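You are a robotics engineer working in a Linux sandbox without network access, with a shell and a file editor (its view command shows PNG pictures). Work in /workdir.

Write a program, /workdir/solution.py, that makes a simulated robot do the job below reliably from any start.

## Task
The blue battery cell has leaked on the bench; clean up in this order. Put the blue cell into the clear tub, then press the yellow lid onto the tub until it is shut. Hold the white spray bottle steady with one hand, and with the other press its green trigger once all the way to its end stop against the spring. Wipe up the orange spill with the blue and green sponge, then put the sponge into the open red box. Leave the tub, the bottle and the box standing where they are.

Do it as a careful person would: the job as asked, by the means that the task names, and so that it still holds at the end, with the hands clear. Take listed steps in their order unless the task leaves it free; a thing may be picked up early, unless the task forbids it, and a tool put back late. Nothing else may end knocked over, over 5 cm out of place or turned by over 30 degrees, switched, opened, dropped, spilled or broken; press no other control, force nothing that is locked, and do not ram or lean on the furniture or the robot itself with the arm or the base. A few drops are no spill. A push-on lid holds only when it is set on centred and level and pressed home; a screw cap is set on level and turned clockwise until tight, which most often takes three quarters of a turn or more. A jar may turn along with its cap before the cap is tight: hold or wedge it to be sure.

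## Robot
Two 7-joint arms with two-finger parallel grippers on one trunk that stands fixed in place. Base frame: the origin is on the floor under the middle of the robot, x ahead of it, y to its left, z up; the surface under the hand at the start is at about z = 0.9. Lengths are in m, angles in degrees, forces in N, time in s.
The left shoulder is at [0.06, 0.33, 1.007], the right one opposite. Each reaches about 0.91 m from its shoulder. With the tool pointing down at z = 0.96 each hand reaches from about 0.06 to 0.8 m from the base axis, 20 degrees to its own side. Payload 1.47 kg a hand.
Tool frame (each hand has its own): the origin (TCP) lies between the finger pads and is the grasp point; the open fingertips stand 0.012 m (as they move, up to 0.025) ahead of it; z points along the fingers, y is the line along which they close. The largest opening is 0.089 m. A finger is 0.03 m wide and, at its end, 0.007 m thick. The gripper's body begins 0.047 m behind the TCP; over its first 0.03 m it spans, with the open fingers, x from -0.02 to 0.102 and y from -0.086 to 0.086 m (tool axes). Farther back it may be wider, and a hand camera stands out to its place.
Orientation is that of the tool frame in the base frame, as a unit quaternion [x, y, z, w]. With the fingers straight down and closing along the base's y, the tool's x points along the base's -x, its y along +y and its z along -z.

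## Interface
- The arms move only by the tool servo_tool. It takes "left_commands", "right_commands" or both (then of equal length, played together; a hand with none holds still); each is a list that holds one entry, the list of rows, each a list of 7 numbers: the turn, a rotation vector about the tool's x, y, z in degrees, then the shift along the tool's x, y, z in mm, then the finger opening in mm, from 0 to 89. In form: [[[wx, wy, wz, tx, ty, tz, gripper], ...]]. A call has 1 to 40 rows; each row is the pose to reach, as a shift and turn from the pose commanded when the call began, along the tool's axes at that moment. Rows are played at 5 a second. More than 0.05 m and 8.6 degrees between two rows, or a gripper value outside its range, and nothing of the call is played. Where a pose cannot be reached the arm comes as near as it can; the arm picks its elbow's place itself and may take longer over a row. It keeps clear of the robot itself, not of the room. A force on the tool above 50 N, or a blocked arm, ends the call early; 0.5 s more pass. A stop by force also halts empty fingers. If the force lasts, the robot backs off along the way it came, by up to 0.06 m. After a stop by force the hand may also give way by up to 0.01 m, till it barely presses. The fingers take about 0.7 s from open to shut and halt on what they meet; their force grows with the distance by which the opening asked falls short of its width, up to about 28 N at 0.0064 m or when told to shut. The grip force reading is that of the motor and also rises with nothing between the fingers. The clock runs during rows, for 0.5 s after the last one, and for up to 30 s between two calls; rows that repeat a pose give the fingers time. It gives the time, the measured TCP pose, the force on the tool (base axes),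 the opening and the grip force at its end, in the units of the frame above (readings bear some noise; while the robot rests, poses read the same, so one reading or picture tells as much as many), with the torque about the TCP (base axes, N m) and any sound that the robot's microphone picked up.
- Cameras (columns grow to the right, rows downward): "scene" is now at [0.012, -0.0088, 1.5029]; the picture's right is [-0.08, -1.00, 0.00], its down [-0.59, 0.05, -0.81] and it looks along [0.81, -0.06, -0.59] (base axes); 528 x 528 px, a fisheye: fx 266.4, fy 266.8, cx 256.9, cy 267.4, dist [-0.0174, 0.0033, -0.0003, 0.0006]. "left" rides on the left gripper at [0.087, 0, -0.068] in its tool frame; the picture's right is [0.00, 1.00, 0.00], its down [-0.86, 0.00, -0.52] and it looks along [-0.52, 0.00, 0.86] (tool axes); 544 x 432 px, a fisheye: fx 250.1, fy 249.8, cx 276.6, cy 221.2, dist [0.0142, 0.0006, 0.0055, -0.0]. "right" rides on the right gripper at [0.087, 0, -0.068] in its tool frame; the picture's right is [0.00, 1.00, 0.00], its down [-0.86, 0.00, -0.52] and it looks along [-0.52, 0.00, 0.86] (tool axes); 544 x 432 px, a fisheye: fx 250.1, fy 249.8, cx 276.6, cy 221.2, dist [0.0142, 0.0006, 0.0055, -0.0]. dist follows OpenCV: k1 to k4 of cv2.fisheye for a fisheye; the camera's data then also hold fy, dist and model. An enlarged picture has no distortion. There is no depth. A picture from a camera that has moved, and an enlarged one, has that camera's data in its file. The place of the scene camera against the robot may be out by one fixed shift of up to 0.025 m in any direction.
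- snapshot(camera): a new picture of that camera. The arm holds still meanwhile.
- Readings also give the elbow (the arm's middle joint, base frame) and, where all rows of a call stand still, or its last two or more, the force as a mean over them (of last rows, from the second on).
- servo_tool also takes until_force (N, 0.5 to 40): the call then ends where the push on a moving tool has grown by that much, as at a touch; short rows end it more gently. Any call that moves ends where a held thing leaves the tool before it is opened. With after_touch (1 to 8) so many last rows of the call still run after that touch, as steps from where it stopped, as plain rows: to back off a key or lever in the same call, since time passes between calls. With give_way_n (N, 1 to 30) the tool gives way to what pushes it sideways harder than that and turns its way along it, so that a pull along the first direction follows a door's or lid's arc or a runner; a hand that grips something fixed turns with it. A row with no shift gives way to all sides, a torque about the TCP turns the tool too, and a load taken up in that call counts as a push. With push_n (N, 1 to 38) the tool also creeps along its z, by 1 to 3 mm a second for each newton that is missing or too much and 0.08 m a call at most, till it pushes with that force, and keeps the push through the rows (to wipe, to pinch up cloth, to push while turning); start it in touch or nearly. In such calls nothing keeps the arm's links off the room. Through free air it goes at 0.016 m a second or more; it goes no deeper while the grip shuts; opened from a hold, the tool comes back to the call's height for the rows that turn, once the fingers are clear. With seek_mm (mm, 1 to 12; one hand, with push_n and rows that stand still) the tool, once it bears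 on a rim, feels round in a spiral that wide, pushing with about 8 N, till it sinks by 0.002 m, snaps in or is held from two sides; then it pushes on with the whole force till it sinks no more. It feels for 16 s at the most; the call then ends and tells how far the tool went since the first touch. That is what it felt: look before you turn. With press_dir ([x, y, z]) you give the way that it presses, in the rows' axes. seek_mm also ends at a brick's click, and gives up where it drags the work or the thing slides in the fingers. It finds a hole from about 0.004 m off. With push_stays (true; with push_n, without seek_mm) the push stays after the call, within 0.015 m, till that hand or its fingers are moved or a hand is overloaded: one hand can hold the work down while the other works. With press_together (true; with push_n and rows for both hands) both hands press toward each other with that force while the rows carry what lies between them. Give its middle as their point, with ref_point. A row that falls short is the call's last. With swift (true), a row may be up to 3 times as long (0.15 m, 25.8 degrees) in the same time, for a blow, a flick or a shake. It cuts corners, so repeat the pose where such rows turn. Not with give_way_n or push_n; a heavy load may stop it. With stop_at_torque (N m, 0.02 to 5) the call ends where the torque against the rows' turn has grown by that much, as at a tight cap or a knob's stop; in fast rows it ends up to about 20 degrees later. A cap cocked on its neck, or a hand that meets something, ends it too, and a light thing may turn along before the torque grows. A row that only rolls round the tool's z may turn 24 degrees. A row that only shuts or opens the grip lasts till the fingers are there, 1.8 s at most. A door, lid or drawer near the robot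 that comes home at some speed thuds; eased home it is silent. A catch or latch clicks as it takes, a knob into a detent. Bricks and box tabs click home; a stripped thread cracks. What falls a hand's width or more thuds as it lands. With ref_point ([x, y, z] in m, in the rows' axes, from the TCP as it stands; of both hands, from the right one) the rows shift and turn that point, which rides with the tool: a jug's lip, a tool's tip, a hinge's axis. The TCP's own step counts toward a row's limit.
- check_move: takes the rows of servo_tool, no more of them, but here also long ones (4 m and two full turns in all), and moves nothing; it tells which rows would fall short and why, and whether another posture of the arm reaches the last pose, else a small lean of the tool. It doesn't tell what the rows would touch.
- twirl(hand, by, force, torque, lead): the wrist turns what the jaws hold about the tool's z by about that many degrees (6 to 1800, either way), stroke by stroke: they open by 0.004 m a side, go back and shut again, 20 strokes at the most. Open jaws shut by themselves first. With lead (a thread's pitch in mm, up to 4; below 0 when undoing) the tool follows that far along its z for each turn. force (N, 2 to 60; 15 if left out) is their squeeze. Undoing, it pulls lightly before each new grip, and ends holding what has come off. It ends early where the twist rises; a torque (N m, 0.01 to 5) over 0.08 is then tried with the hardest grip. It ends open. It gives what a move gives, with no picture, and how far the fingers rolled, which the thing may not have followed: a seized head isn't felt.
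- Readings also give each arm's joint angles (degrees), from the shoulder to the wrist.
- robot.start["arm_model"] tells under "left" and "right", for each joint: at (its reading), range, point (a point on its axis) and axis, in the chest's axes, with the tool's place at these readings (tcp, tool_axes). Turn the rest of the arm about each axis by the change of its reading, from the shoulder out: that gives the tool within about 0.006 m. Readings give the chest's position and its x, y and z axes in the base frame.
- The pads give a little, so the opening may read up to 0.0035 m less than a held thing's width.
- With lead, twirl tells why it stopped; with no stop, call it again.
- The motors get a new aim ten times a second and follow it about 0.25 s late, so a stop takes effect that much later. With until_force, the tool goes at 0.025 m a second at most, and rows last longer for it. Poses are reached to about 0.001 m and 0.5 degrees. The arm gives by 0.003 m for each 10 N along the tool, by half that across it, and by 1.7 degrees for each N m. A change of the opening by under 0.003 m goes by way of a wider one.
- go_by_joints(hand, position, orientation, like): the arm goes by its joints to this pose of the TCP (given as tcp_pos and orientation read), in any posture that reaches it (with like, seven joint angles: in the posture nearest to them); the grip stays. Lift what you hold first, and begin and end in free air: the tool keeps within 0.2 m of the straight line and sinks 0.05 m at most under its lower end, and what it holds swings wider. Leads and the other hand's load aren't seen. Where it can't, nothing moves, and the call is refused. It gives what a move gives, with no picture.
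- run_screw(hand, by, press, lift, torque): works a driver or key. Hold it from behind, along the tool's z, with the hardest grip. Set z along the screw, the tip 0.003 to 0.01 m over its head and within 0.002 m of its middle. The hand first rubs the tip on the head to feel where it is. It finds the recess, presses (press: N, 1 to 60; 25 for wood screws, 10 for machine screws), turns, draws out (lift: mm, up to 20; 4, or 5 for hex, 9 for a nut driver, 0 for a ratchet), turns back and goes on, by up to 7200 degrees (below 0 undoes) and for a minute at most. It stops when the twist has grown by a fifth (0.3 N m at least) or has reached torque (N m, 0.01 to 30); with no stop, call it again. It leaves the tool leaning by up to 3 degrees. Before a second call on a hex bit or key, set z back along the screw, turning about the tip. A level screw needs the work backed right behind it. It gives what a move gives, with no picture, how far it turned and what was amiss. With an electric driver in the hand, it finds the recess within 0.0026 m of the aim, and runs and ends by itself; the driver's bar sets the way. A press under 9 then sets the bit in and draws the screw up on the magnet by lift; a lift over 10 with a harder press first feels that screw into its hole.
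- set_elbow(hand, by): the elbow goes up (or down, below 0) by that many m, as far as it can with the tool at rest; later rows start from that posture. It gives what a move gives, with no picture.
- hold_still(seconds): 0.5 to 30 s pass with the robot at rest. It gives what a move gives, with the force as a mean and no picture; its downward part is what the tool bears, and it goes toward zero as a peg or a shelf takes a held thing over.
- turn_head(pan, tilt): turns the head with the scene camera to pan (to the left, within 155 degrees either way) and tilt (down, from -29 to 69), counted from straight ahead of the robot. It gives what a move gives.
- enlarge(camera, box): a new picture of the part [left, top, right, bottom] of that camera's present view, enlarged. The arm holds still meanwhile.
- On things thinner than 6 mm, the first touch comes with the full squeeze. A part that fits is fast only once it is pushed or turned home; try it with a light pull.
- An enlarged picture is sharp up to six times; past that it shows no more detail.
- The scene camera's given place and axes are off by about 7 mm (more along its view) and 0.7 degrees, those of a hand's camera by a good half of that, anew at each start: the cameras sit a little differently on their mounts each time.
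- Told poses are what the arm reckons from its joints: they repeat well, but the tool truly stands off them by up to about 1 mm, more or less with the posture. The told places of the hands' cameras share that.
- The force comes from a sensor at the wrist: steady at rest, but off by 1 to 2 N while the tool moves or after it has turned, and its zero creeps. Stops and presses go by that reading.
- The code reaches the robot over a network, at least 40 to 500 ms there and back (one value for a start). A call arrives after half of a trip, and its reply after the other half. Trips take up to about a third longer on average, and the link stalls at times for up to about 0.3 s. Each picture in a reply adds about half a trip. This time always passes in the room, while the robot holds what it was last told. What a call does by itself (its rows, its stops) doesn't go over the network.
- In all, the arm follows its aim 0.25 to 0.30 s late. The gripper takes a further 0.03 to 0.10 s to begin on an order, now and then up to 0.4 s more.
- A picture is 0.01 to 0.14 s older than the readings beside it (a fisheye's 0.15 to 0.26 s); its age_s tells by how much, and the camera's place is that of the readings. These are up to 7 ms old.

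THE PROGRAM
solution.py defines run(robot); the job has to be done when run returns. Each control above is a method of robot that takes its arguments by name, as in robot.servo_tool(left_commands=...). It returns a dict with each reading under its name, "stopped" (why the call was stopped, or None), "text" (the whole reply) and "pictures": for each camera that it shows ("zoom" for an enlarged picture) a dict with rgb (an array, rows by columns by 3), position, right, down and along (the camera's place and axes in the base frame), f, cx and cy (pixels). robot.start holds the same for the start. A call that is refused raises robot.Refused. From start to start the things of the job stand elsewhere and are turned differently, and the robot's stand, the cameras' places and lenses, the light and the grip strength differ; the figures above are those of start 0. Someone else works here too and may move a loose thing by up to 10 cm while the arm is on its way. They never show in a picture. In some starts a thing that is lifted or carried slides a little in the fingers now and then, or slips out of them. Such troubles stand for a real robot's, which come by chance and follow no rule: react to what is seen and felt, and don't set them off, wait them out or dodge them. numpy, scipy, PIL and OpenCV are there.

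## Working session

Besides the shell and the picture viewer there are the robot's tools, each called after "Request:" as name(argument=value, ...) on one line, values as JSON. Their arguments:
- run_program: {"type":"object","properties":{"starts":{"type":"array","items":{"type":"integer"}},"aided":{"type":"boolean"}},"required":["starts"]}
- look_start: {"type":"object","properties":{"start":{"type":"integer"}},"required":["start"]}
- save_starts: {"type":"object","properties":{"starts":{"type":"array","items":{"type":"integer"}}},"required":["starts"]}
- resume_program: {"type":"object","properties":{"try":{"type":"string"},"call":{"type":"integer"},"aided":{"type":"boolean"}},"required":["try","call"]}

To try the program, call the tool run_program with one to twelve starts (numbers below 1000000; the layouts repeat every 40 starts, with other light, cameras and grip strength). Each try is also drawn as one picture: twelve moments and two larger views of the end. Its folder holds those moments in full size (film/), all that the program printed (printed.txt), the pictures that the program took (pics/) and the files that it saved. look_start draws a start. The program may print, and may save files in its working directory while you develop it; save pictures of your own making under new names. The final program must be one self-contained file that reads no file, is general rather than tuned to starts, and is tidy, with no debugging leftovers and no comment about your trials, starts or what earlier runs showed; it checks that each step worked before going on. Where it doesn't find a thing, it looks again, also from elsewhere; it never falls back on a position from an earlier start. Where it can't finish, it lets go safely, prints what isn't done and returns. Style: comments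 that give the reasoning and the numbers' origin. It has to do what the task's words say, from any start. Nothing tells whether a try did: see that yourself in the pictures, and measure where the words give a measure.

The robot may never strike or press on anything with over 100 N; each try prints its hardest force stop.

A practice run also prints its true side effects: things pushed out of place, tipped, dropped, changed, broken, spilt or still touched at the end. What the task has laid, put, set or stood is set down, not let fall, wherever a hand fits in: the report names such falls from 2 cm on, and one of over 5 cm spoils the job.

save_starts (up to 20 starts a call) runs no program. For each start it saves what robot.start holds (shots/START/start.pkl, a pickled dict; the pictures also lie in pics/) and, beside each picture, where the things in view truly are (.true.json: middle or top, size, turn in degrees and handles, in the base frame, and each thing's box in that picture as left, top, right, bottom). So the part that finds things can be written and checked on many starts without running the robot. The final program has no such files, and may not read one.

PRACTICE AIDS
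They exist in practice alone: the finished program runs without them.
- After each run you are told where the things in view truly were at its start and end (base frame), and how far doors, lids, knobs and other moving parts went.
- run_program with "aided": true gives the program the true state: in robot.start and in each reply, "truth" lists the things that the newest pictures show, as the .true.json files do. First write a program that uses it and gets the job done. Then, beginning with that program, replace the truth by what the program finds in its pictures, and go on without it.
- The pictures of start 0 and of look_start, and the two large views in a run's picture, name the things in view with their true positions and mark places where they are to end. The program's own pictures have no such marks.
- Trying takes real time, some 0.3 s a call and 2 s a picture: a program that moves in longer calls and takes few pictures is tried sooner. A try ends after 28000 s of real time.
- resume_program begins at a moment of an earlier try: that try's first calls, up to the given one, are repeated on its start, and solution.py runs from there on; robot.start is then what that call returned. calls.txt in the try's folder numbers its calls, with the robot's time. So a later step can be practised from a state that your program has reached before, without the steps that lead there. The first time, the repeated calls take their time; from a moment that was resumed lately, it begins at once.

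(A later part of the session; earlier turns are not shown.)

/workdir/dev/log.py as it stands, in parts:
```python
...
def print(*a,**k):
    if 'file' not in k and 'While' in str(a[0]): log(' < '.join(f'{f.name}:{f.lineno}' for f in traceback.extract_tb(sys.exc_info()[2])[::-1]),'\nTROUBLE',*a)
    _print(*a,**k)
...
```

```bash
cd /workdir; ls runs/031_start86 runs/031_start86/pics | head -120; cat runs/031_start86/printed.txt; cat src/p70_carry.py
```

```text
runs/031_start86:
calls.txt
film
film.png
pics
printed.txt
solution.py

runs/031_start86/pics:
000_left.json
000_left.png
000_right.json
000_right.png
000_scene.json
000_scene.png
015_right.json
015_right.png
018_right.json
018_right.png
022_right.json
022_right.png
029_left.json
029_left.png
032_left.json
032_left.png
036_left.json
036_left.png
043_right.json
043_right.png
046_right.json
046_right.png
050_right.json
050_right.png
054_left.json
054_left.png
057_left.json
057_left.png
061_left.json
061_left.png
073_right.json
073_right.png
081_right.json
081_right.png
091_right.json
091_right.png
099_right.json
099_right.png
103_right.json
103_right.png
107_right.json
107_right.png
115_right.json
115_right.png
124_left.json
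124_left.png
127_left.json
127_left.png
130_left.json
130_left.png
137_right.json
137_right.png
141_right.json
141_right.png
144_right.json
144_right.png
147_right.json
147_right.png
151_right.json
151_right.png
154_right.json
154_right.png
159_left.json
159_left.png
162_left.json
162_left.png
165_left.json
165_left.png
172_right.json
172_right.png
178_right.json
178_right.png
185_right.json
185_right.png
190_right.json
190_right.png
203_right.json
203_right.png
206_right.json
206_right.png
210_right.json
210_right.png
216_left.json
216_left.png
219_left.json
219_left.png
222_left.json
222_left.png
228_right.json
228_right.png
231_right.json
231_right.png
234_right.json
234_right.png
239_left.json
239_left.png
242_left.json
242_left.png
245_left.json
245_left.png
256_right.json
256_right.png
261_right.json
261_right.png
269_right.json
269_right.png
273_right.json
273_right.png
282_right.json
282_right.png
285_right.json
While trying to put the cell into the tub: stopped in row 2 (right hand): the force on the tool changed by as much as was asked; the commanded pose now lies on the row's line, as far along as the tool got
While trying to put the cell into the tub: there is no way to take the cell
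While trying to put the cell into the tub: stopped in row 2 (right hand): the force on the tool changed by as much as was asked; the commanded pose now lies on the row's line, as far along as the tool got
While trying to put the cell into the tub: there is no way to take the cell
While trying to put the cell into the tub: there is no way to take the cell
While trying to put the cell into the tub: stopped in row 2 (right hand): the force on the tool changed by as much as was asked; the commanded pose now lies on the row's line, as far along as the tool got
While trying to put the cell into the tub: there is no way to take the cell
While trying to put the cell into the tub: there is no way to take the cell
While trying to put the cell into the tub: stopped in row 2 (right hand): the force on the tool changed by as much as was asked; the commanded pose now lies on the row's line, as far along as the tool got
While trying to put the cell into the tub: there is no way to take the cell
Not done: put the cell into the tub; shut the tub; spray once; wipe up the spill; put the sponge into the box

# ---------------------------------------------------------------- carrying the cell and the sponge

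HOME = {"cell": "tub", "sponge": "box"}


def by_thickness(held):
    return held.name == "sponge" and abs(held.R[1, 2]) > 0.7


def openings(held):
    """Openings to approach, to hold and to let go. The sponge is soft, and is squeezed to about half."""
    if held.name == "sponge":
        return (0.070, 0.014, 0.044) if by_thickness(held) else (0.086, 0.038, 0.076)
    return (0.060, 0.0, 0.028) if held.name == "cell" else (0.030, 0.0, 0.030)


def standing(cell):
    return abs(cell.R[2, 2]) > 0.7


def grips(thing):
    """Costs and tool poses, in the thing's axes, that take it across its width from above. Leaning
    fingers reach farther, and so does a lying thing that is taken by one end."""
    upright = thing.name == "cell" and standing(thing)
    along = heading(azimuth(thing.R[:, 2] if thing.name == "cell" and not upright else thing.R[:, 0]))
    kinds = [(0, 0, 0), (20, 180, 0), (35, 180, 0), (50, 180, 0)]
    if thing.name == "sponge":
        kinds += [(20, 0, 0.03), (35, 0, 0.03), (35, 180, 0.03), (55, 180, 0.03)]
    elif not upright:
        kinds += [(0, 0, 0.018), (20, 180, 0.018), (35, 180, 0.018), (50, 180, 0.018)]
    for lean, roll, back in kinds:
        R = tool(azimuth(along), lean, roll)
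        # The pads' middle is 12 mm ahead of the TCP and 12 mm from the tips, which are 30 mm wide.
        lowest = BENCH + (0.003 if thing.name == "cell" else 0.009) - 0.012 * R[2, 2] + 0.015 * abs(R[2, 0])
        pads = at_height(thing.p - back * along, thing.p[2] + 0.014 if upright else max(lowest, thing.p[2]))
        yield lean / 60 + 20 * back, (thing.R.T @ (pads - 0.012 * R[:, 2] - thing.p), thing.R.T @ R)


def grasp_runs(thing, grip):
    """The grasp, and the pose 7 cm back from it, halfway between upward and along the fingers."""
    if thing.name == "cell" and standing(thing):
        side, askew = np.arange(0, 360, 15), 0
    else:
        side, askew = grid((0, 180), (0, -10, 10, -20, 20))      # the fingers straighten a thing that lies askew
    axes = thing.turned(side + askew)
    p, R = thing.p + axes @ grip[0], axes @ grip[1]
    return [(p, R), (p + 0.07 * unit(UP - R[..., 2]), R)], np.abs(askew) / 10


def on_floor(held, R, shift, gap):
    """TCP places, from the foot of the tub or box, that leave the held thing that gap over its floor."""
    filling = placed(FILLING[held.name], 0 * shift, R @ held.R)
    return shift - R @ held.p + (FLOOR + gap - (filling[..., 2] - filling[..., 3]).min(-1))[:, None] * UP


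def cell_spots(held):
    """The cell in the tub: tool places and axes, gaps and costs. The fingers are too short to lay
    it flat on the floor, so one that was taken lying is set on its end at a slant, and keels over."""
    yaw, pitch, x, gap = grid(np.arange(0, 360, 15), np.arange(0, 360, 15), (0, -0.012, 0.012, -0.024, 0.024), (0, 0.008, 0.016, 0.024))
    R = turn(2, yaw) @ turn(1, pitch) @ turn(2, 90 - azimuth(held.R[1])) @ held.R.T
    fall = gap + 0.024 * np.abs(np.cos(np.radians(pitch))) * (pitch % 180 > 0)
    cost = np.where((R[:, 2, 2] < -0.3) & (fall < 0.04), np.abs(x) / 0.04 + np.interp(fall, (0, 0.018, 0.04), (0, 2, 7)), np.inf)
    return on_floor(held, R, x[:, None] * heading(yaw), gap), R, gap, cost


def settling(p, R):
    """For poses of the sponge in the box's axes: how high its middle comes to rest when it tips
    about its lowest corner, and how far it would then lie beyond the walls, 144 x 94 mm apart."""
    rows, half = np.arange(len(p)), SPONGE_HALF
    face = (np.abs(R[:, 2]) / half * (1.3, 1.0, 0.8)).argmax(1)      # when in doubt, the worse face
    normal = R[rows, :, face] * np.sign(R[rows, 2, face])[:, None]
    tip = Rotation.from_rotvec(unit(np.cross(normal, UP) + 1e-9) * np.arccos(np.clip(normal[:, 2:], -1, 1))).as_matrix()
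    corners = p[:, None] + (balls((-1, 1), (-1, 1), (-1, 1), 0)[:, :3] * half) @ np.swapaxes(R, 1, 2)
    pivot = corners[rows, corners[..., 2].argmin(1)][:, None]
    lying = pivot + (corners - pivot) @ np.swapaxes(tip, 1, 2)
    return FLOOR + half[face], (np.abs(lying[..., :2]) - (0.072, 0.047)).max((1, 2))


def best_of_each(cost, kind, count):
    """Indices of the few cheapest of each kind, cheapest first."""
    order = np.lexsort((cost, kind))
    order = order[np.arange(len(order)) - np.searchsorted(kind[order], kind[order]) < count]
    return order[np.argsort(cost[order])]


def sponge_spots(job, hand, held):
    """The same for the sponge, in the box's axes. Room is short between the walls, the open lid
    and the end of the arm's reach, so random poses are bred for wide margins and for a sponge
    that sinks little and ends under the rim."""
    box, arm, random = job.things["box"], job.rig.arms[hand], np.random.default_rng(0)
    count = 30000
    lean = random.normal(0, (12, 35, 15), (count, 3)) + random.integers(4, size=(count, 3)) * (90, 0, 180)
    R = turn(2, lean[:, 2]) @ turn(1, lean[:, 1]) @ turn(0, lean[:, 0]) @ held.R.T
    R[:count // 3] = Rotation.random(count // 3, random).as_matrix()
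    low, high = np.array([(-0.045, 0.045), (-0.025, 0.025), (0, 0.03)]).T      # its place, and the gap under it
    spot = random.uniform(low, high, (count, 3)) * random.random((count, 1))
    for step in (0.2, 0.15, 0.1, 0.07, 0.05, 0.03, 0.02, 0.0):
        p = on_floor(held, R, spot * (1, 1, 0), spot[:, 2])
        over = box.p + p @ box.R.T + (0.072 - spot[:, 2:]) * UP
        margin = np.where(R[:, 2, 2] < 0, arm.spare_reach(over, box.R @ R) + 0.004, -1)
        some = np.argsort(margin < -0.03, kind="stable")[:5000]
        p, R, spot, margin = p[some], R[some], spot[some], margin[some]
        for rise in (0, 0.02, 0.045):
            margin = np.minimum(margin, job.plan.hand_room(
                box.p + p @ box.R.T + rise * UP, box.R @ R, openings(held)[2], held.filling(), ("bench", "sponge")))
        middle = p + R @ held.p
        rest, beyond = settling(middle, R @ held.R)
        sink = middle[:, 2] - rest
        cost = (np.interp(sink, (0, 0.017, 0.04, 0.1), (0, 0.7, 3, 30)) + 500 * np.maximum(0, middle[:, 2] - 0.065)
                + np.interp(margin, (-1, 0.002, 0.008), (1000, 2.5, 0)) + np.interp(np.abs(R[:, 2, 1]), (0.15, 0.35, 0.6), (0, 2, 10))
                + np.maximum(np.interp(rest, (0.019, 0.033, 0.048), (0, 0.8, 6)), np.interp(beyond, (-0.002, 0.02), (0, 5))))
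        best = best_of_each(cost, (4 * R[:, :, 2]).round() @ (1, 9, 81) + 999 * (R[:, :2, 0] > 0) @ (1, 2), 12)[:200]
        result = p[best], R[best], spot[best, 2], np.where((margin[best] > 0.002) & (sink[best] < 0.041), cost[best], np.inf)
        parents = np.concatenate([best, random.choice(best, 2000)])
        noise = random.normal(0, step, (len(parents), 6))
        noise[:len(best)] = 0
        R = Rotation.from_rotvec(noise[:, :3]).as_matrix() @ R[parents]
        spot = np.clip(spot[parents] + 0.05 * noise[:, 3:], low, high)
    return result


def face_down(held):
    """The sponge's axes when it lies flat under the fingers, whichever face is up."""
    return turn(0, 0 if held.R[2, 2] < 0 else 180)


def stow_runs(job, hand, held):
    """For a place of the tub or box: the poses that set the held thing in, and those over its rim."""
    p, R, gap, cost = cell_spots(held) if held.name == "cell" else sponge_spots(job, hand, held)

    def runs(home):
        low, axes = home.p + p @ home.R.T, home.R @ R
        return [(low, axes), (low + (home.middle()[2] - BENCH + 0.012 - gap)[:, None] * UP, axes)], cost
    return runs


def in_hand(name, grip):
    return Thing(name, -grip[1].T @ grip[0], grip[1].T)


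def grasp_cost(job, hand, thing, grip):
    poses, cost = grasp_runs(thing, grip)
    return cheapest(job.alone(hand, poses, openings(in_hand(thing.name, grip))[0], cost, skip=(thing.name, "bench")))


def stow_cost(job, hand, held):
    poses, cost = stow_runs(job, hand, held)(job.things[HOME[held.name]])
    return cheapest(job.alone(hand, poses, openings(held)[2], cost, load=held.filling(), skip=(held.name, "bench")))


def choose_grip(job, name, errand):
    """The hand and grip that take a thing best and also serve for what is to be done with it, if there are any."""
    options = []
    for hand in HANDS:
        for cost, grip in grips(job.things[name]):
            cost += grasp_cost(job, hand, job.things[name], grip)
            if np.isfinite(cost):
                options.append((cost + errand(hand, in_hand(name, grip)), hand, grip))
    cost, *choice = min(options, key=lambda option: option[0], default=[np.inf])
    return choice if np.isfinite(cost) else None


def pick(job, name, hand, grip):
    wide, squeeze, _ = openings(in_hand(name, grip))
    job.rig.fingers(hand, wide)
    (p, R), (over, _) = job.approach(hand, name, lambda thing: grasp_runs(thing, grip), wide, (name, "bench"))
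    job.rig.move(hand, (over, R), p + 0.7 * (over - p))
    job.rig.move(hand, p, until_force=6)
    job.take(hand, name, squeeze)
    job.rig.move(hand, over, speed=0.1)
    job.check_hold(hand)


def set_down(job, hand, suits=lambda thing: True):
    """Sets the held thing on a free spot of the bench, the way up that it was taken; the sponge,
    which may have changed hands, goes on the face that is turned away from the fingers."""
    held, level = job.held[hand], job.things[job.held[hand].name]
    if held.name == "sponge":
        face = (np.abs(held.R[2]) / SPONGE_HALF).argmax()
        level = Thing("sponge", (BENCH + SPONGE_HALF[face]) * UP, Rotation.align_vectors(-UP, held.R[2] * np.eye(3)[face])[0].as_matrix())
    x, y, yaw = grid(np.arange(0.2, 0.7, 0.05), np.arange(-0.6, 0.61, 0.05), np.arange(0, 360, 45))
    places, axes = np.column_stack([x, y, 0 * x + level.p[2]]), level.turned(yaw)
    room = job.plan.room(np.column_stack([places, 0 * x])[:, None], ("bench",))
    dry = cdist(places[:, :2], job.wet[:, :2]).min(1, initial=1.0) > 0.07
    cost = np.where((room > 0.08) & dry & (job.bench.inside(places) > 0.025), 5 * np.hypot(x - 0.45, y)
                    + np.interp(np.minimum(room, job.bench.inside(places)), (0, 0.08, 0.15), (6, 1, 0)), np.inf)
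    p, R = holding(held, places, axes)
    job.park(OTHER[hand])
    runs = job.plan.reach(hand, [(p, R), (p + 0.06 * UP, R)], openings(held)[0],
                          cost, job.load(hand), () if held.name == "lid" else ("bench",), keep=60)
    i = job.go(hand, (run for run in runs if suits(Thing(held.name, places[run[1]], axes[run[1]]))), "to a free spot")
    job.lower(hand, p[i], beyond=0.012)
    job.let_go(hand, openings(held)[0])
    job.note(Thing(held.name, places[i], axes[i]))
    job.back_off(hand)


def stow(job, hand):
    """Sets the cell into the tub or the sponge into the box."""
    held = job.held[hand]
    release = openings(held)[2]
    (p, R), (over, _) = job.approach(hand, HOME[held.name], stow_runs(job, hand, held), release, ("bench",))
    job.check_hold(hand)
    job.rig.move(hand, (over, R))
    job.lower(hand, p, beyond=0.008 if held.name == "cell" else 0.003)
    if job.rig.pose(hand)[0][2] > max(BENCH + 0.065 - (R @ held.p)[2], p[2] + 0.003):      # it could sink by over 45 mm
        job.rig.move(hand, over, speed=0.08)
        raise Trouble(f"the {held.name} does not go down into the {HOME[held.name]}")
    job.let_go(hand, release)
    job.rig.move(hand, over, speed=0.08)


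def cell_in_tub(job):
    x, y, z = job.things["cell"].p - job.things["tub"].p
    return z < 0.045 and np.hypot(x, y) < 0.042


def tub_the_cell(job):
    """A grip that cannot reach into the tub comes last: the cell is then set down halfway and taken anew."""
    for _ in range(3):
        if not job.holder("cell"):
            if not cell_in_tub(job):
                job.inspect("tub")
            if cell_in_tub(job):
                return
            choice = choose_grip(job, "cell", lambda hand, held: min(stow_cost(job, hand, held), 12.0))
            if not choice:
                raise Trouble("there is no way to take the cell")
            pick(job, "cell", *choice)
        hand = job.holder("cell")
        if np.isfinite(stow_cost(job, hand, job.held[hand])):
            stow(job, hand)
            if not job.spot("cell", job.view(hand)):      # from straight above a standing cell shows no blue
                job.inspect("cell", hand, 20)
        else:
            takers = [(cost + stow_cost(job, h, in_hand("cell", grip)), h, grip) for h in HANDS for cost, grip in grips(job.things["cell"])]
            _, taker, grip = min(takers, key=lambda taker: taker[0])
            set_down(job, hand, lambda cell: grasp_cost(job, taker, cell, grip) < 2.0)
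    if job.holder("cell") or not cell_in_tub(job):
        raise Trouble("the cell is not in the tub")
```

```bash
cd /workdir; cut -c1-220 runs/031_start86/calls.txt | head -150; wc -l src/p*.py
```

```text
1 0.8 s servo_tool
2 1.7 s servo_tool
3 3.6 s servo_tool
4 5.0 s go_by_joints
5 6.4 s servo_tool
6 7.7 s go_by_joints
7 11.3 s servo_tool
8 13.6 s go_by_joints
9 16.1 s servo_tool
10 17.1 s go_by_joints
11 18.2 s hold_still
12 18.3 s snapshot
13 19.7 s servo_tool
14 20.8 s hold_still
15 20.9 s snapshot
16 22.3 s servo_tool
17 23.4 s hold_still
18 23.5 s snapshot
19 25.5 s servo_tool
20 26.9 s go_by_joints
21 28.4 s servo_tool
22 29.6 s go_by_joints
23 30.7 s hold_still
24 30.9 s snapshot
25 32.2 s servo_tool
26 33.3 s hold_still
27 33.5 s snapshot
28 34.8 s servo_tool
29 35.9 s hold_still
30 36.0 s snapshot
31 42.5 s servo_tool
32 45.9 s servo_tool
33 46.9 s go_by_joints
34 48.0 s hold_still
35 48.1 s snapshot
36 49.6 s servo_tool
37 50.7 s hold_still
38 50.9 s snapshot
39 53.0 s servo_tool
40 54.1 s hold_still
41 54.2 s snapshot
42 61.6 s servo_tool
43 62.8 s hold_still
44 62.9 s snapshot
45 64.4 s servo_tool
46 65.5 s hold_still
47 65.6 s snapshot
48 67.1 s servo_tool
49 68.2 s hold_still
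50 68.3 s snapshot
51 102.6 s servo_tool
52 103.9 s go_by_joints
53 106.4 s servo_tool
54 107.5 s go_by_joints
55 108.5 s servo_tool
56 113.0 s servo_tool
57 114.3 s go_by_joints
58 115.4 s hold_still
59 115.5 s snapshot
60 118.4 s servo_tool
61 123.6 s servo_tool
62 124.7 s go_by_joints
63 126.5 s servo_tool
64 127.5 s go_by_joints
65 128.6 s hold_still
66 128.7 s snapshot
67 129.9 s servo_tool
68 132.5 s servo_tool
69 133.7 s servo_tool
70 135.1 s servo_tool
71 140.2 s servo_tool
72 141.3 s go_by_joints
73 142.4 s hold_still
74 142.6 s snapshot
75 143.8 s servo_tool
76 147.8 s servo_tool
77 149.4 s servo_tool
78 150.9 s servo_tool
79 152.7 s servo_tool
80 153.8 s hold_still
81 153.9 s snapshot
82 155.8 s servo_tool
83 156.9 s hold_still
84 157.1 s snapshot
85 158.9 s servo_tool
86 161.1 s servo_tool
87 162.2 s hold_still
88 162.5 s snapshot
89 163.7 s servo_tool
90 165.9 s servo_tool
91 167.5 s hold_still
92 170.5 s servo_tool
93 172.2 s servo_tool
94 173.3 s hold_still
95 173.4 s snapshot
96 175.6 s hold_still
97 181.3 s servo_tool
98 182.8 s go_by_joints
99 184.8 s servo_tool
100 187.2 s servo_tool
101 188.3 s hold_still
102 188.4 s snapshot
103 189.8 s servo_tool
104 190.9 s hold_still
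105 191.0 s snapshot
106 192.4 s servo_tool
107 193.5 s hold_still
108 193.6 s snapshot
109 201.7 s servo_tool
110 202.9 s go_by_joints
111 207.6 s servo_tool
112 208.8 s go_by_joints
113 209.9 s hold_still
114 210.0 s snapshot
115 211.4 s servo_tool
116 212.5 s hold_still
117 212.6 s snapshot
118 214.0 s servo_tool
119 215.1 s hold_still
120 215.2 s snapshot
121 221.5 s servo_tool
122 222.6 s hold_still
123 222.7 s snapshot
124 224.1 s servo_tool
125 225.2 s hold_still
126 225.3 s snapshot
127 227.5 s servo_tool
128 228.6 s hold_still
129 228.7 s snapshot
130 236.1 s servo_tool
131 237.3 s go_by_joints
132 238.4 s hold_still
133 238.6 s snapshot
134 240.7 s servo_tool
135 241.8 s hold_still
136 241.9 s snapshot
137 243.5 s servo_tool
138 244.7 s hold_still
139 244.8 s snapshot
140 261.1 s servo_tool
141 263.1 s go_by_joints
142 264.3 s servo_tool
143 267.6 s servo_tool
144 268.7 s hold_still
145 268.9 s snapshot
146 271.3 s servo_tool
147 273.0 s servo_tool
148 274.9 s go_by_joints
149 276.1 s hold_still
150 276.2 s snapshot
    20 src/p00_head.py
   147 src/p10_geom.py
   311 src/p20_world.py
    95 src/p30_rig.py
    71 src/p40_things.py
    33 src/p45_bench.py
   119 src/p50_view.py
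   146 src/p52_find.py
    42 src/p54_tub.py
    99 src/p56_room.py
   283 src/p60_job.py
    95 src/p62_survey.py
   241 src/p70_carry.py
    84 src/p71_drag.py
   225 src/p72_lid.py
   171 src/p74_spray.py
   107 src/p76_wipe.py
   114 src/p78_box.py
    70 src/p90_main.py
  2473 total
```

```bash
cd /workdir; cat src/p60_job.py; cat src/p90_main.py; sed -n 1,60p dev/v.py
```

```text
# ---------------------------------------------------------------- looking, going, picking, putting

CAMERA = np.array([0.087, 0.0, -0.068])     # a hand's camera in its tool axes
OPEN = 0.089


class Things(dict):
    def __missing__(self, name):
        raise Trouble(f"the {name} has not been found")


class Job:
    """What the robot knows of the bench, and the moves that all steps share."""

    def __init__(self, robot):
        self.rig = Rig(robot)
        self.plan = Planner(self.rig)
        self.mount = {hand: np.zeros(3) for hand in HANDS}
        self.things, self.bench, self.spill = Things(), None, None
        self.lost = set()      # things that have slipped away or are not where they were
        self.wet, self.vain_grips = None, []      # what is left of the spill, and grips that did not lessen it
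        self.rounds, self.low_side, self.lid_up = 0, 0.0, 1
        self.sprayed, self.bottle_home, self.holds_tried = False, None, []
        self.held = dict.fromkeys(HANDS)      # per hand: the thing, in tool axes
        self.rest = {}
        # Till the bench has been seen, the hands stay over anything as tall as the bottle.
        self.plan.obstacles["bench"] = [block((0.2, 2), 2, (0, BENCH + 0.28))]

    def note(self, thing):
        self.things[thing.name] = thing
        self.plan.obstacles[thing.name] = thing.solids()
        self.lost.discard(thing.name)

    def load(self, hand):
        return self.held[hand].filling() if self.held[hand] else NO_LOAD

    def holder(self, name):
        return next((hand for hand in HANDS if self.held[hand] and self.held[hand].name == name), None)

    def holds(self, hand):
        """The cell and the lid keep the fingers apart; the sponge, which gives, shows as 3 to 5 N of grip force."""
        name = self.held[hand].name
        low, high = {"cell": (0.012, 0.024), "lid": (0.004, 0.013), "sponge": (0.008, 0.065)}[name]
        return low < self.rig.width(hand) < high and self.rig.state[hand + "_finger_force"] > 1.0

    def check_hold(self, hand):
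        if not self.holds(hand):
            raise Trouble(f"the {self.held[hand].name} is not in the fingers")

    def back_off(self, hand):
        """Takes a hand 6 cm up or back, whichever way has more room, unless it is in the open."""
        arm, (p, R) = self.rig.arms[hand], self.rig.pose(hand)
        ways = unit([UP, -R[:, 2], UP - R[:, 2], UP + unit(arm.shoulder - p)])
        steps = p + np.array([0, 0.02, 0.04, 0.06])[:, None, None] * ways
        room = self.plan.hand_room(steps, np.broadcast_to(R, steps.shape + (3,)), self.rig.opening[hand], self.load(hand))
        if room[0, 0] < 0.03:
            score = np.minimum(room, 0.04).sum(0) - (arm.spare_reach(steps[-1], R) < 0) * 0.03
            self.rig.glide(hand, steps[-1, score.argmax()], until_force=12)

    def swing(self, hand, goal):
        """Goes to a posture on the joints' straight line; tells whether the arm kept to it. The tool
        goes by rows, since over a distance go_by_joints may pick quite another posture. Rows let
        the elbow drift, so it is put right on the spot before it is 5 cm off or short of room."""
        rig, plan, arm = self.rig, self.plan, self.rig.arms[hand]
        line = np.linspace(rig.joints(hand), goal, int(np.abs(goal - rig.joints(hand)).max() / 5) + 2)[1:]
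        other = plan.standing(OTHER[hand])
        while len(line):
            q, count = rig.joints(hand), 0
            for meant in line:
                q = arm.follow(q, *arm.pose(meant))[0]
                room, wanted = plan.arm_room(hand, np.array([q, meant]), other)
                if count and (plan.apart(hand, q, meant) > 0.05 or room < min(wanted, 0.02) - 0.005 or arm.slack(q) < 3):
                    break
                count += 1
            piece = np.vstack([rig.joints(hand), line[:count]])
            stopped = rig.glide(hand, *zip(*arm.pose(piece[1:])), speed=0.24)
            if stopped:      # back the way that it came, by some 15 degrees
                here = joint_distance(rig.joints(hand)[None], piece).argmin()
                rig.glide(hand, *zip(*arm.pose(piece[max(here - 1, 0)::-1][:3])))
                raise Trouble(stopped)
            meant, line = line[count - 1], line[count:]
            if plan.apart(hand, rig.joints(hand), meant) > 0.02:
                rig.settle(hand, meant)
            if plan.apart(hand, rig.joints(hand), meant) > 0.06 or np.linalg.norm(rig.pose(hand)[0] - arm.pose(meant)[0]) > 0.01:
                rig.aim[hand] = rig.pose(hand)
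                return False
        return True

    def go(self, hand, found, what):
        """Goes to the last posture of the first of the found runs to which there is a way; gives
        that run's candidate. Where the arm strays from the way, it is planned anew from there."""
        for _, candidate, postures in found:
            for _ in range(3):
                way = self.plan.way(hand, postures[-1], self.load(hand), self.bench, [run[0] for *_, run in self.parking(hand)])
                if way is None:
                    break
                if all(self.swing(hand, q) for q in way):
                    return candidate
        raise Trouble(f"the {hand} hand finds no way {what}")

    def parking(self, hand):
        """Postures of an arm drawn back to its own side, out of the other's way."""
        if not self.rest.get(hand):
            side = 1 if hand == "left" else -1
            x, y, az = grid((0.16, 0.22, 0.28), (0.38, 0.44, 0.50), (-30, 0, 30, 60))
            places = np.column_stack([x, side * y, 0 * x + BENCH + 0.42])
            self.rest[hand] = self.plan.reach(hand, [(places, tool(side * az))], OPEN, 3 * (x - y), other=None)
        return self.rest[hand]

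    def park(self, hand):
        if not any(self.plan.apart(hand, self.rig.joints(hand), postures[0]) < 0.06 for _, _, postures in self.parking(hand)):
            self.go(hand, self.parking(hand), "to its parking place")

    def alone(self, hand, poses, opening, cost=0.0, keep=1, **options):
        """Plans for one arm as if the other were parked."""
        other = self.plan.body(OTHER[hand], first(self.parking(OTHER[hand]), "parking place")[2][0], OPEN)
        return self.plan.reach(hand, poses, opening, cost, other=np.concatenate(other), keep=keep, **options)

    def nearer(self, p):
        return min(HANDS, key=lambda hand: np.linalg.norm(p - self.rig.arms[hand].shoulder))

    def view(self, hand):
        """A picture of a hand's camera. Pictures are a quarter of a second old, hence the pause."""
        self.rig.call("hold_still", seconds=0.5)
        picture = self.rig.call("snapshot", camera=hand)["pictures"][hand]
        (p, R), other = self.rig.pose(hand), OTHER[hand]
        return View(picture, (p, R), self.mount[hand]).without(
            *self.plan.body(other, self.rig.joints(other), self.rig.width(other)), *self.plan.body(hand, self.rig.joints(hand), OPEN)[:2],
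            placed(np.vstack([sight_spheres(self.rig.width(hand)), self.load(hand) + (0, 0, 0, 0.008)]), p, R))

    def viewpoints(self, hand, target, name, slant, unlike):
        """Tool poses that set the camera 0.22 m from a point of the named thing, their costs, and the
        room that the hand needs. The point lies 20 degrees off the tool's z, or as far from a load;
        the fingers begin at 45. The view should have that slant and differ from those in unlike."""
        az, lean, roll = grid(np.arange(0, 360, 30), (1, 20, 35, 50, 65), np.arange(0, 360, 30))
        sight, load = tool(az, lean, roll), self.load(hand)
        aside = np.degrees(np.arctan2(CAMERA[0] - load[:, 0] - load[:, 3], load[:, 2] - CAMERA[2]))
        R = sight @ turn(1, np.clip(aside.min(initial=40) - 20, -8, 20))
        line = target - np.linspace(0.03, 0.22, 8)[:, None] * sight[:, None, :, 2]
        hidden = self.plan.room(np.concatenate([line, np.full(line.shape[:2] + (1,), 0.015)], -1),
                                ("bench",) if name == "box" else ("bench", name)) < 0
        cost = ((lean - slant) / 30) ** 2 + 4.0 * hidden
        if name == "bottle":      # from behind, its white head hides the green parts
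            cost += 6 * np.maximum(0, heading(az) @ self.things[name].R[:, 0] - 0.3)
        for view in unlike:
            cost += 6 * np.maximum(0, sight[:, :, 2] @ unit(target - view.p) - 0.65)
        # An empty hand gets room to open there.
        return [(line[:, -1] - R @ CAMERA, R)], cost, load if self.held[hand] else hand_spheres(OPEN)[:20] + (0, 0, 0, 0.008)

    def face(self, hand, target, name="", slant=0, unlike=()):
        """A close view of a point, by this hand unless the other one gets a clearly better one."""
        def price(h):
            poses, cost, load = self.viewpoints(h, target, name, slant, unlike)
            return cheapest(self.alone(h, poses, self.rig.opening[h], cost, load=load))

        own = price(hand)
        if own > 2 and price(OTHER[hand]) < own - 1.5:
            hand = OTHER[hand]
        poses, cost, load = self.viewpoints(hand, target, name, slant, unlike)
        self.park(OTHER[hand])
        self.go(hand, self.plan.reach(hand, poses, self.rig.opening[hand], cost, load), "to a viewpoint")
        return self.view(hand)

    def unmixed(self, name, views):
        """The views less the other things, which may hide the named one or share its colours."""
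        others = [self.things[other].filling(0.006) for other in FILLING if other != name and other in self.plan.obstacles]
        return [view.without(*others) for view in views]

    def seek(self, name, views, middle, radius, likely=lambda places: 1.0):
        """A thing as the views show it within that radius, on the bench and not inside anything else; or None."""
        def prior(places):
            free = np.linalg.norm((places - middle)[..., :2], axis=-1) < radius
            if self.bench:
                probes = np.concatenate([places + 0.012 * UP, 0 * places[..., :1]], -1)[..., None, :]
                free &= (self.bench.inside(places) > -0.01) & (self.plan.room(probes, ("bench", "fixtures", "cell", name)) > 0.004)
            return free * likely(places)

        views = self.unmixed(name, views)
        if name == "bottle":
            thing, quality = search_twice_seen(name, views, prior)
        elif name != "tub":
            thing, quality = search(name, views, prior)
        elif radius < 0.2:
            thing, quality = find_tub(views, middle, radius, 0.001, prior)
        else:      # from afar its faint edges show only two thirds as well
            thing, quality = find_tub(views, middle, radius, 0.003, prior)
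            quality *= 1.5
        return thing if quality > ENOUGH[name] else None

    def find(self, name, *where):
        """Notes a thing if it is found, and takes it out of the fixtures; tells whether it was found."""
        thing = self.seek(name, *where)
        if thing:
            self.note(thing)
            self.plan.obstacles["fixtures"] = [Fixtures(old.points, [thing]) for old in self.plan.obstacles.get("fixtures", ())]
        return bool(thing)

    def spot(self, name, view):
        """Whether a close view shows a thing within 2 cm of where it was; if so, its place is corrected."""
        before, views = self.things[name], self.unmixed(name, [view])
        if name == "tub":
            thing = self.seek(name, [view], before.p, 0.125)
        else:
            thing = fit(before, views, freedom_of(before))
            thing = thing if match(thing, views) > ENOUGH[name] else None
        if not thing or np.linalg.norm(thing.p - before.p) > 0.02:
            return False
        if name in ("box", "bottle"):      # one view leaves their places open, so the last three count, if they agree
            joint = fit(before, views + before.views[:2], ON_BENCH)
            thing.views, joint.views = views, views + before.views[:2]
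            thing = joint if match(joint, joint.views) > 1.2 * ENOUGH[name] else thing
        self.note(thing)
        return True

    def inspect(self, name, hand=None, slant=0, unlike=()):
        """Looks at a thing from close by, and gives the picture that shows it. Someone may have moved
        it by up to 10 cm; but a new place counts only if two views from different sides agree on it."""
        vain = []
        for _ in range(4):
            target = self.things[name].middle()
            view = self.face(hand or self.nearer(target), target, name, max(slant, 25 * len(vain[:1])), [*unlike, *vain])
            if self.spot(name, view):
                return view
            vain.append(view)
            if len(vain) > 1 and self.find(name, vain[-2:], target, 0.125):
                vain = []
        self.lost.add(name)
        raise Trouble(f"the {name} is not where it was")

    def approach(self, hand, name, runs, opening, skip):
        """runs(thing) offers runs of poses at a thing, and their costs. Goes to the last pose of
        the best and looks once more from there, since someone may have moved the thing meanwhile;
        gives the run as that look corrects it. If the thing does not show where it was, it is
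        inspected anew; if it then turns out to have stayed, it was only hidden."""
        stayed = False
        for _ in range(4):
            self.park(OTHER[hand])
            before = self.things[name]
            poses, cost = runs(before)
            i = self.go(hand, self.plan.reach(hand, poses, opening, cost, self.load(hand), skip), f"to the {name}")
            if not self.spot(name, self.view(hand)) and not stayed:
                self.inspect(name, hand, 50 if name == "bottle" else 20)
                stayed = np.linalg.norm(self.things[name].p - before.p) < 0.01
            elif np.trace(before.R.T @ self.things[name].R) > 2.95:      # turned by under 13 degrees
                return [(p[i], R[i]) for p, R in runs(self.things[name])[0]]
        raise Trouble(f"the {name} does not stay put")

    def take(self, hand, name, squeeze):
        """Shuts the fingers on a thing and notes how it lies in the hand."""
        thing, (p, R) = self.things[name], self.rig.pose(hand)
        self.rig.fingers(hand, squeeze)
        self.held[hand] = Thing(name, R.T @ (thing.p - p), R.T @ thing.R)
        del self.plan.obstacles[name]

    def let_go(self, hand, opening):
        """Opens the fingers and notes the thing where they leave it."""
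        held, (p, R) = self.held[hand], self.rig.pose(hand)
        self.rig.fingers(hand, opening)
        self.held[hand] = None
        self.note(Thing(held.name, p + R @ held.p, R @ held.R))

    def lower(self, hand, p, force=2.0, beyond=0.006):
        """Goes straight down to where the hand or its load should touch; tells whether it did.
        A touch more than 15 mm too early is a mishap."""
        self.rig.move(hand, p + 0.015 * UP, until_force=6, rest=1)
        return bool(self.rig.glide(hand, p - beyond * UP, speed=0.012, until_force=force))


def first(found, what):
    if not found:
        raise Trouble(f"there is no {what}")
    return found[0]


def cheapest(found):
    return found[0][0] if found else np.inf


def holding(held, p, R):
    """Tool poses that bring a held thing, given in tool axes, to the poses p, R."""
    R = R @ held.R.T
    return p - R @ held.p, R

# ---------------------------------------------------------------- the whole job

STEPS = [("look over the bench", survey), ("put the cell into the tub", tub_the_cell), ("shut the tub", shut_the_tub),
         ("spray once", spray), ("wipe up the spill", wipe), ("put the sponge into the box", box_the_sponge)]


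def take_stock(job):
    """After a mishap: notes what has slipped from the hands, and takes them clear."""
    job.rig.call("hold_still", seconds=1.0)
    for hand in HANDS:
        held, (p, R) = job.held[hand], job.rig.pose(hand)
        if held and not job.holds(hand):
            job.rig.fingers(hand, job.rig.width(hand) + 0.01)
            job.held[hand] = None
            z, axes, _ = resting(held.name)[0]
            job.things[held.name] = Thing(held.name, at_height(p + R @ held.p, BENCH + z), axes)
            job.lost.add(held.name)
        job.back_off(hand)


def look_again(job):
    """Looks all round for what is lost, and else closely where it was last. With nothing lost,
    it may be a mistake in the map that bars the way, so that is made anew."""
    for hand in HANDS:
        job.park(hand)
    own = look_round(job)
    if not job.lost:
        map_fixtures(job, own)
    for name in sorted(job.lost):
        last = job.things[name].p
        if not job.find(name, [view for views in own.values() for view in views[::3]], last, 1.0,
                        lambda places: 1 / (1 + ((places - last) ** 2).sum(-1) / 0.6 ** 2)):
            job.inspect(name)


def persist(job, what, step):
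    """Tries a step up to ten times, or three times once the job has taken twice as long as it
    should. Every step takes up the work from where things stand."""
    for attempt in range(10):
        if attempt > 2 and job.rig.state["t"] > 1400:
            break
        try:
            if attempt:
                take_stock(job)
            if step not in (survey, stand_clear) and (job.lost or attempt % 3 == 2):
                look_again(job)
            return step(job) or True
        except (Trouble, ValueError, IndexError) as trouble:      # a poor picture may leave nothing to reckon with
            print(f"While trying to {what}: {trouble}")
    return False


def stand_clear(job):
    """Sets down whatever is still in a hand, and parks both."""
    take_stock(job)
    for hand in HANDS:
        if job.held[hand]:
            set_down(job, hand)
    for hand in HANDS:
        job.park(hand)


def run(robot):
    job = Job(robot)
    todo = list(STEPS)
    while todo and persist(job, *todo[0]):
        todo.pop(0)
    persist(job, "take the hands clear", stand_clear)
    print("Not done: " + "; ".join(what for what, _ in todo) if todo else "All done.")
from d import *
for f in sorted(glob.glob('/workdir/src/p*.py')):
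    if 'p9' not in f: exec(compile(open(f).read(),f,'exec'))
exec(open('/workdir/dev/fix.py').read())
from mont import mont
_st=start(1); ARMS={h:Arm(_st['arm_model'][h],np.array(_st['chest position'])) for h in HANDS}
def tpose(s,h): return np.array(s['state'][h+'_tcp_pos']),Rotation.from_quat(s['state'][h+'_orientation']).as_matrix()
def mk(s,mount=np.zeros(3),load=True):
    sp=[]
    for h in HANDS:
        p,R=tpose(s,h); sp.append(placed(sight_spheres(s['state'][h+'_grip_width']),p,R))
        if h in s['held'] and load: n,a,B=s['held'][h]; sp.append(placed(placed(FILLING[n]+(0,0,0,0.008),a,B),p,R))
        sp+=[placed(x*ARMS[h].mirror,*f) for x,f in zip(LINK_SPHERES,ARMS[h].frames(s['state'][h+'_joint angles']))][:2 if h==s['cam'] else 3]
    pic=loadpic(s['file']); v=View(pic,tpose(s,s['cam']),mount).without(*sp); v.rgb=pic['rgb']; return v
def overlay(v):
    im=np.dstack([np.clip(v.layers['grey']*130,0,255)]*3)
    for c,col in dict(red=(0,0,255),orange=(0,140,255),yellow=(0,255,255),green=(0,255,0),blue=(255,80,0)).items():
        m=v.layers[c][...,None]; im=im*(1-m)+m*np.array(col)
    f=v.layers['free'][...,None]; return (im*(0.6+0.4*f)+(1-f)*np.array([70,0,70])).clip(0,255).astype(np.uint8)
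```

```bash
cd /workdir; cat src/p52_find.py src/p54_tub.py; python3 - <<'E'
from PIL import Image, ImageDraw
import glob
fs=sorted(glob.glob('runs/031_start86/pics/*t.png'))
fs=[f for f in fs if 70<=int(f.split('/')[-1][:3])<=210]
W,H=408,324
im=Image.new('RGB',(W*5,H*((len(fs)+4)//5)))
for i,f in enumerate(fs):
    a=Image.open(f).resize((W,H)); ImageDraw.Draw(a).text((4,4),f.split('/')[-1],fill=(255,0,0))
    im.paste(a,(W*(i%5),H*(i//5)))
im.save('/tmp/m86.png'); print(im.size)
E
```

```text
# ---------------------------------------------------------------- finding the coloured things

PATCH = 112                         # side of the small pictures in which things are fitted
ON_BENCH = [0, 1, 5]                # what may vary, of the shifts along x, y, z and the turns about them
# The least match that counts as a find: about two thirds of what each thing gets in plain sight.
ENOUGH = {"box": 0.55, "lid": 0.55, "sponge": 0.5, "bottle": 0.42, "cell": 0.4, "tub": 0.22}


def coloured(thing):
    """The middle of the thing's coloured parts and the radius that they fill."""
    points = np.vstack([solid.outline() for colour, solid in thing.parts() if colour in COLOURS])
    middle = (points.min(0) + points.max(0)) / 2
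    return middle, np.linalg.norm(points - middle, axis=1).max()


class Patch:
    """The surroundings of a thing in one view, as a pinhole camera aimed at it would show them."""

    def __init__(self, view, thing):
        middle, radius = coloured(thing)
        self.p, ahead = view.p, unit(middle - view.p)
        right = unit(np.cross(view.R[:, 1], ahead))
        self.R = np.column_stack([right, np.cross(ahead, right), ahead])
        spread = np.tan(np.arcsin(min(0.85, (1.15 * radius + 0.02) / np.linalg.norm(middle - view.p))))
        self.focal = PATCH / 2 / spread
        self.detail = view.focal[0] / self.focal      # true pixels per pixel of the patch
        ticks = (np.arange(PATCH) - PATCH / 2) / self.focal
        self.colours = sorted({colour for colour, _ in PARTS[thing.name] if colour in COLOURS})
        self.free, red, *layers = view.sample(view.p + np.dstack([*np.meshgrid(ticks, ticks), np.ones((PATCH, PATCH))]) @ self.R.T,
                                              "free", "red", *self.colours)
        if thing.name != "box":      # its open lid may hide the thing
            self.free *= 1 - cv2.dilate(red, np.ones((3, 3)))
        self.seen = np.array(layers) * self.free

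    def paint(self, parts):
        """What the layers would be, given the parts' colours, solids and outlines; far parts are painted first."""
        canvas = np.zeros((2 * PATCH, 2 * PATCH), np.uint8)
        for colour, _, outline in sorted(parts, key=lambda part: -part[1].distance(self.p)):
            d = (outline - self.p) @ self.R
            corners = 2 * (d[:, :2] / np.maximum(d[:, 2:], 0.02) * self.focal + PATCH / 2) + 0.5
            cv2.fillConvexPoly(canvas, cv2.convexHull((16 * corners).round().astype(np.int32)),
                               self.colours.index(colour) + 1 if colour in self.colours else 0, shift=4)
        return self.free * [cv2.resize((canvas == i + 1).astype(np.float32), (PATCH, PATCH)) for i in range(len(self.colours))]


def painted(thing, patches):
    parts = [(colour, solid, solid.outline()) for colour, solid in thing.parts()]
    return [patch.paint(parts) for patch in patches]


def patches_of(thing, views):
    """Patches of the views that have the thing within their 62 degrees, or nearly."""
    return [Patch(view, thing) for view in views if unit(thing.middle() - view.p) @ view.R[:, 2] > 0.4]


def match(thing, views):
    """How well the thing, so placed, agrees with the views, from 0 to 1: the overlap of its colours
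    with those seen in and closely round it. A thing that hardly shows gets little."""
    patches = patches_of(thing, views)
    both = either = 0.0
    for patch, drawn in zip(patches, painted(thing, patches)):
        near = blur(drawn.max(0), 3) > 0.05
        both += patch.detail * np.minimum(drawn, patch.seen).sum()
        either += patch.detail * (np.maximum(drawn, patch.seen) * near).sum()
    return both / (either + 20 * len(views) ** 0.5)


def fit(thing, views, freedom, blurs=(5, 3, 2, 1, 1), axes=np.eye(3)):
    """Moves the thing, within its freedom along and about the axes, till it looks as in the views:
    Gauss-Newton steps on ever less blurred pictures. What the views leave open stays as it was."""
    patches = [patch for patch in patches_of(thing, views) if patch.free.any()]
    size = coloured(thing)[1]

    def moved(by):
        step = np.zeros(6)
        step[freedom] = by
        return Thing(thing.name, thing.p + axes @ step[:3], Rotation.from_rotvec(axes @ step[3:] / size).as_matrix() @ thing.R)

    for sigma in blurs if patches else ():
        nudge = 0.012 * size * (1 + sigma)
        drawn = painted(thing, patches)
        nudged = [(painted(moved(by), patches), painted(moved(-by), patches)) for by in nudge / 2 * np.eye(len(freedom))]
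        normal, pull = 20 / size ** 2 * np.eye(len(freedom)), 0.0
        for i, patch in enumerate(patches):
            for c, seen in enumerate(patch.seen):
                slopes = np.array([blur(more[i][c] - less[i][c], sigma).ravel() for more, less in nudged]) / nudge
                miss = blur(seen - drawn[i][c], sigma).ravel()
                normal, pull = normal + patch.detail * slopes @ slopes.T, pull + patch.detail * slopes @ miss
        thing = moved(np.clip(np.linalg.solve(normal, pull), -0.3 * size, 0.3 * size))
    return thing


def resting(name):
    """The ways a thing can lie: the height of its origin over the bench, its axes, and how likely
    that way is. The first is the usual one."""
    def turns(R, period):
        return turn(2, np.arange(0, period, 30)) @ R

    ways = {"lid": [(0, [np.eye(3)]), (SHUT_HEIGHT - LID_HEIGHT, [np.eye(3)])],
            "cell": [(0.0325, [np.eye(3)]), (0.009, turns(turn(1, 90), 180))],
            "sponge": [(0.016, turns(np.eye(3), 180)), (0.016, turns(turn(0, 180), 180)),
                       (0.033, turns(turn(0, 90), 360)), (0.048, turns(turn(1, 90), 360))]}
    return [(z, R, 0.9 if i else 1.0) for i, (z, axes) in enumerate(ways.get(name, [(0, turns(np.eye(3), 360))])) for R in axes]


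def freedom_of(thing):
    return [0, 1] if thing.name == "lid" or thing.name == "cell" and standing(thing) else ON_BENCH


def search(name, views, prior):
    """Tries the thing, lying in every way, with each of its parts on each patch of that part's
    colour. prior(places) tells how likely places are. Gives the best fit and its match."""
    colours, centres = zip(*[(colour, solid.centre) for colour, solid in PARTS[name] if colour in COLOURS])
    z, axes, usual = (np.array(column) for column in zip(*resting(name)))
    offsets = np.array(centres) @ np.swapaxes(axes, 1, 2)
    guesses = {}
    for view in views:
        for colour in set(colours):
            way, part = (index.astype(int) for index in grid(range(len(z)), np.nonzero(np.array(colours) == colour)[0]))
            for ray in view.blobs(colour):
                places = view.p + ray * ((BENCH + z[way] + offsets[way, part, 2] - view.p[2]) / ray[2])[:, None] - offsets[way, part]
                weight = prior(places) * usual[way]
                # A quick vote first: in how many views do the parts' middles fall on their colours?
                votes = weight * sum(other.sample((places + offsets[way, k])[None], colours[k])[0][0]
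                                     for k in range(len(colours)) for other in views)
                for i in np.argsort(-votes)[:16]:
                    if votes[i] > 0:
                        guesses.setdefault((*(places[i] / 0.012).round(), way[i]), (Thing(name, places[i], axes[way[i]]), weight[i]))
    for keep, blurs in ((8, (7, 5, 3)), (3, (5, 3, 2, 1, 1)), (1, ())):
        likely = sorted(guesses.values(), key=lambda guess: -match(guess[0], views) * guess[1])[:keep]
        guesses = {i: (fit(thing, views, freedom_of(thing), blurs), weight) for i, (thing, weight) in enumerate(likely)}
    return (guesses[0][0], match(guesses[0][0], views)) if guesses else (None, 0.0)


def search_twice_seen(name, views, prior):
    """For the bottle, whose green parts are small: anything green in the room behind may fit them
    from one viewpoint, but not from two. Such a find is struck out, and the search goes on."""
    witnesses, struck = views + [mate for view in views for mate in view.mates], []
    for _ in range(4):
        thing, quality = search(name, views, lambda places: prior(places) * np.prod(
            [np.linalg.norm(places - p, axis=-1) > 0.12 for p in struck], 0))
        if not thing or sum(match(thing, [view]) > ENOUGH[name] / 2 for view in witnesses) > 1:
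            return thing, quality
        struck.append(thing.p)
    return None, 0.0

# ---------------------------------------------------------------- finding the tub

# The tub has no colour of its own, but three level circles show: radius, height, and weight.
# They are its rim, its label's upper edge and its foot.
TUB_CIRCLES = [(0.048, TUB_HEIGHT, 1.0), (0.047, 0.070, 0.3), (0.0428, 0.003, 1.0)]


def unrest(views, places, step):
    """The spread of the brightness within a tub's breadth of each place, as a share of its mean."""
    total, shown = 0.0, 0.05
    for view in views:
        grey, free = view.sample(places, "grey", "free")
        area, mean, square = (cv2.blur(free * grey ** power, (int(0.1 / step),) * 2) for power in range(3))
        total, shown = total + area * np.sqrt(np.abs(square * area - mean ** 2)) / (mean + 0.05 * area + 1e-3), shown + area
    return total / shown


def find_tub(views, middle, half, step, prior):
    """The place within a square where edges run best along the tub's circles, and the share of
    the circles that they cover. Doubled angles make an edge count whichever side is brighter.
    The tub is faint, so strong contrasts speak against a place, and one that is burnt out tells nothing."""
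    places = sheet(at_height(middle, BENCH), half + 0.055, step)
    offsets = sheet(np.zeros(3), 0.055, step)
    twice = 2 * np.radians(azimuth(offsets))
    score, shown = 0.0, 0.0
    for radius, z, weight in TUB_CIRCLES:
        band = np.exp(-0.5 * ((np.linalg.norm(offsets, axis=-1) - radius) / (0.0005 + 0.7 * step)) ** 2)
        cosine = sine = seen = 0.0
        for view in views:
            grey, edge, free, tint = view.sample(places + z * UP, "grey", "edge", "free", "tint")
            slopes = np.gradient(blur(grey, max(0.8, 0.001 / step)))
            angle, edge = 2 * np.arctan2(slopes[1], slopes[0]), edge * free * (blur(tint, 0.002 / step) < 0.15)
            cosine, sine = cosine + edge * np.cos(angle), sine + edge * np.sin(angle)
            seen += np.where(grey < 0.98 * view.layers["grey"].max(), free, edge)
        band *= weight / band.sum()
        score += cv2.filter2D(cosine, -1, band * np.cos(twice)) + cv2.filter2D(sine, -1, band * np.sin(twice))
        shown += cv2.filter2D(seen, -1, band)
    score /= np.maximum(shown, 0.6 * len(views) * sum(weight for *_, weight in TUB_CIRCLES))
    score -= 0.7 * unrest(views, places + TUB_HEIGHT / 2 * UP, step)
    best = np.unravel_index(np.where(np.abs(places - middle)[..., :2].max(-1) <= half, (score + 0.1) * prior(places), -1).argmax(), score.shape)
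    return Thing("tub", places[best], np.eye(3)), float(score[best])
(2040, 1944)
```

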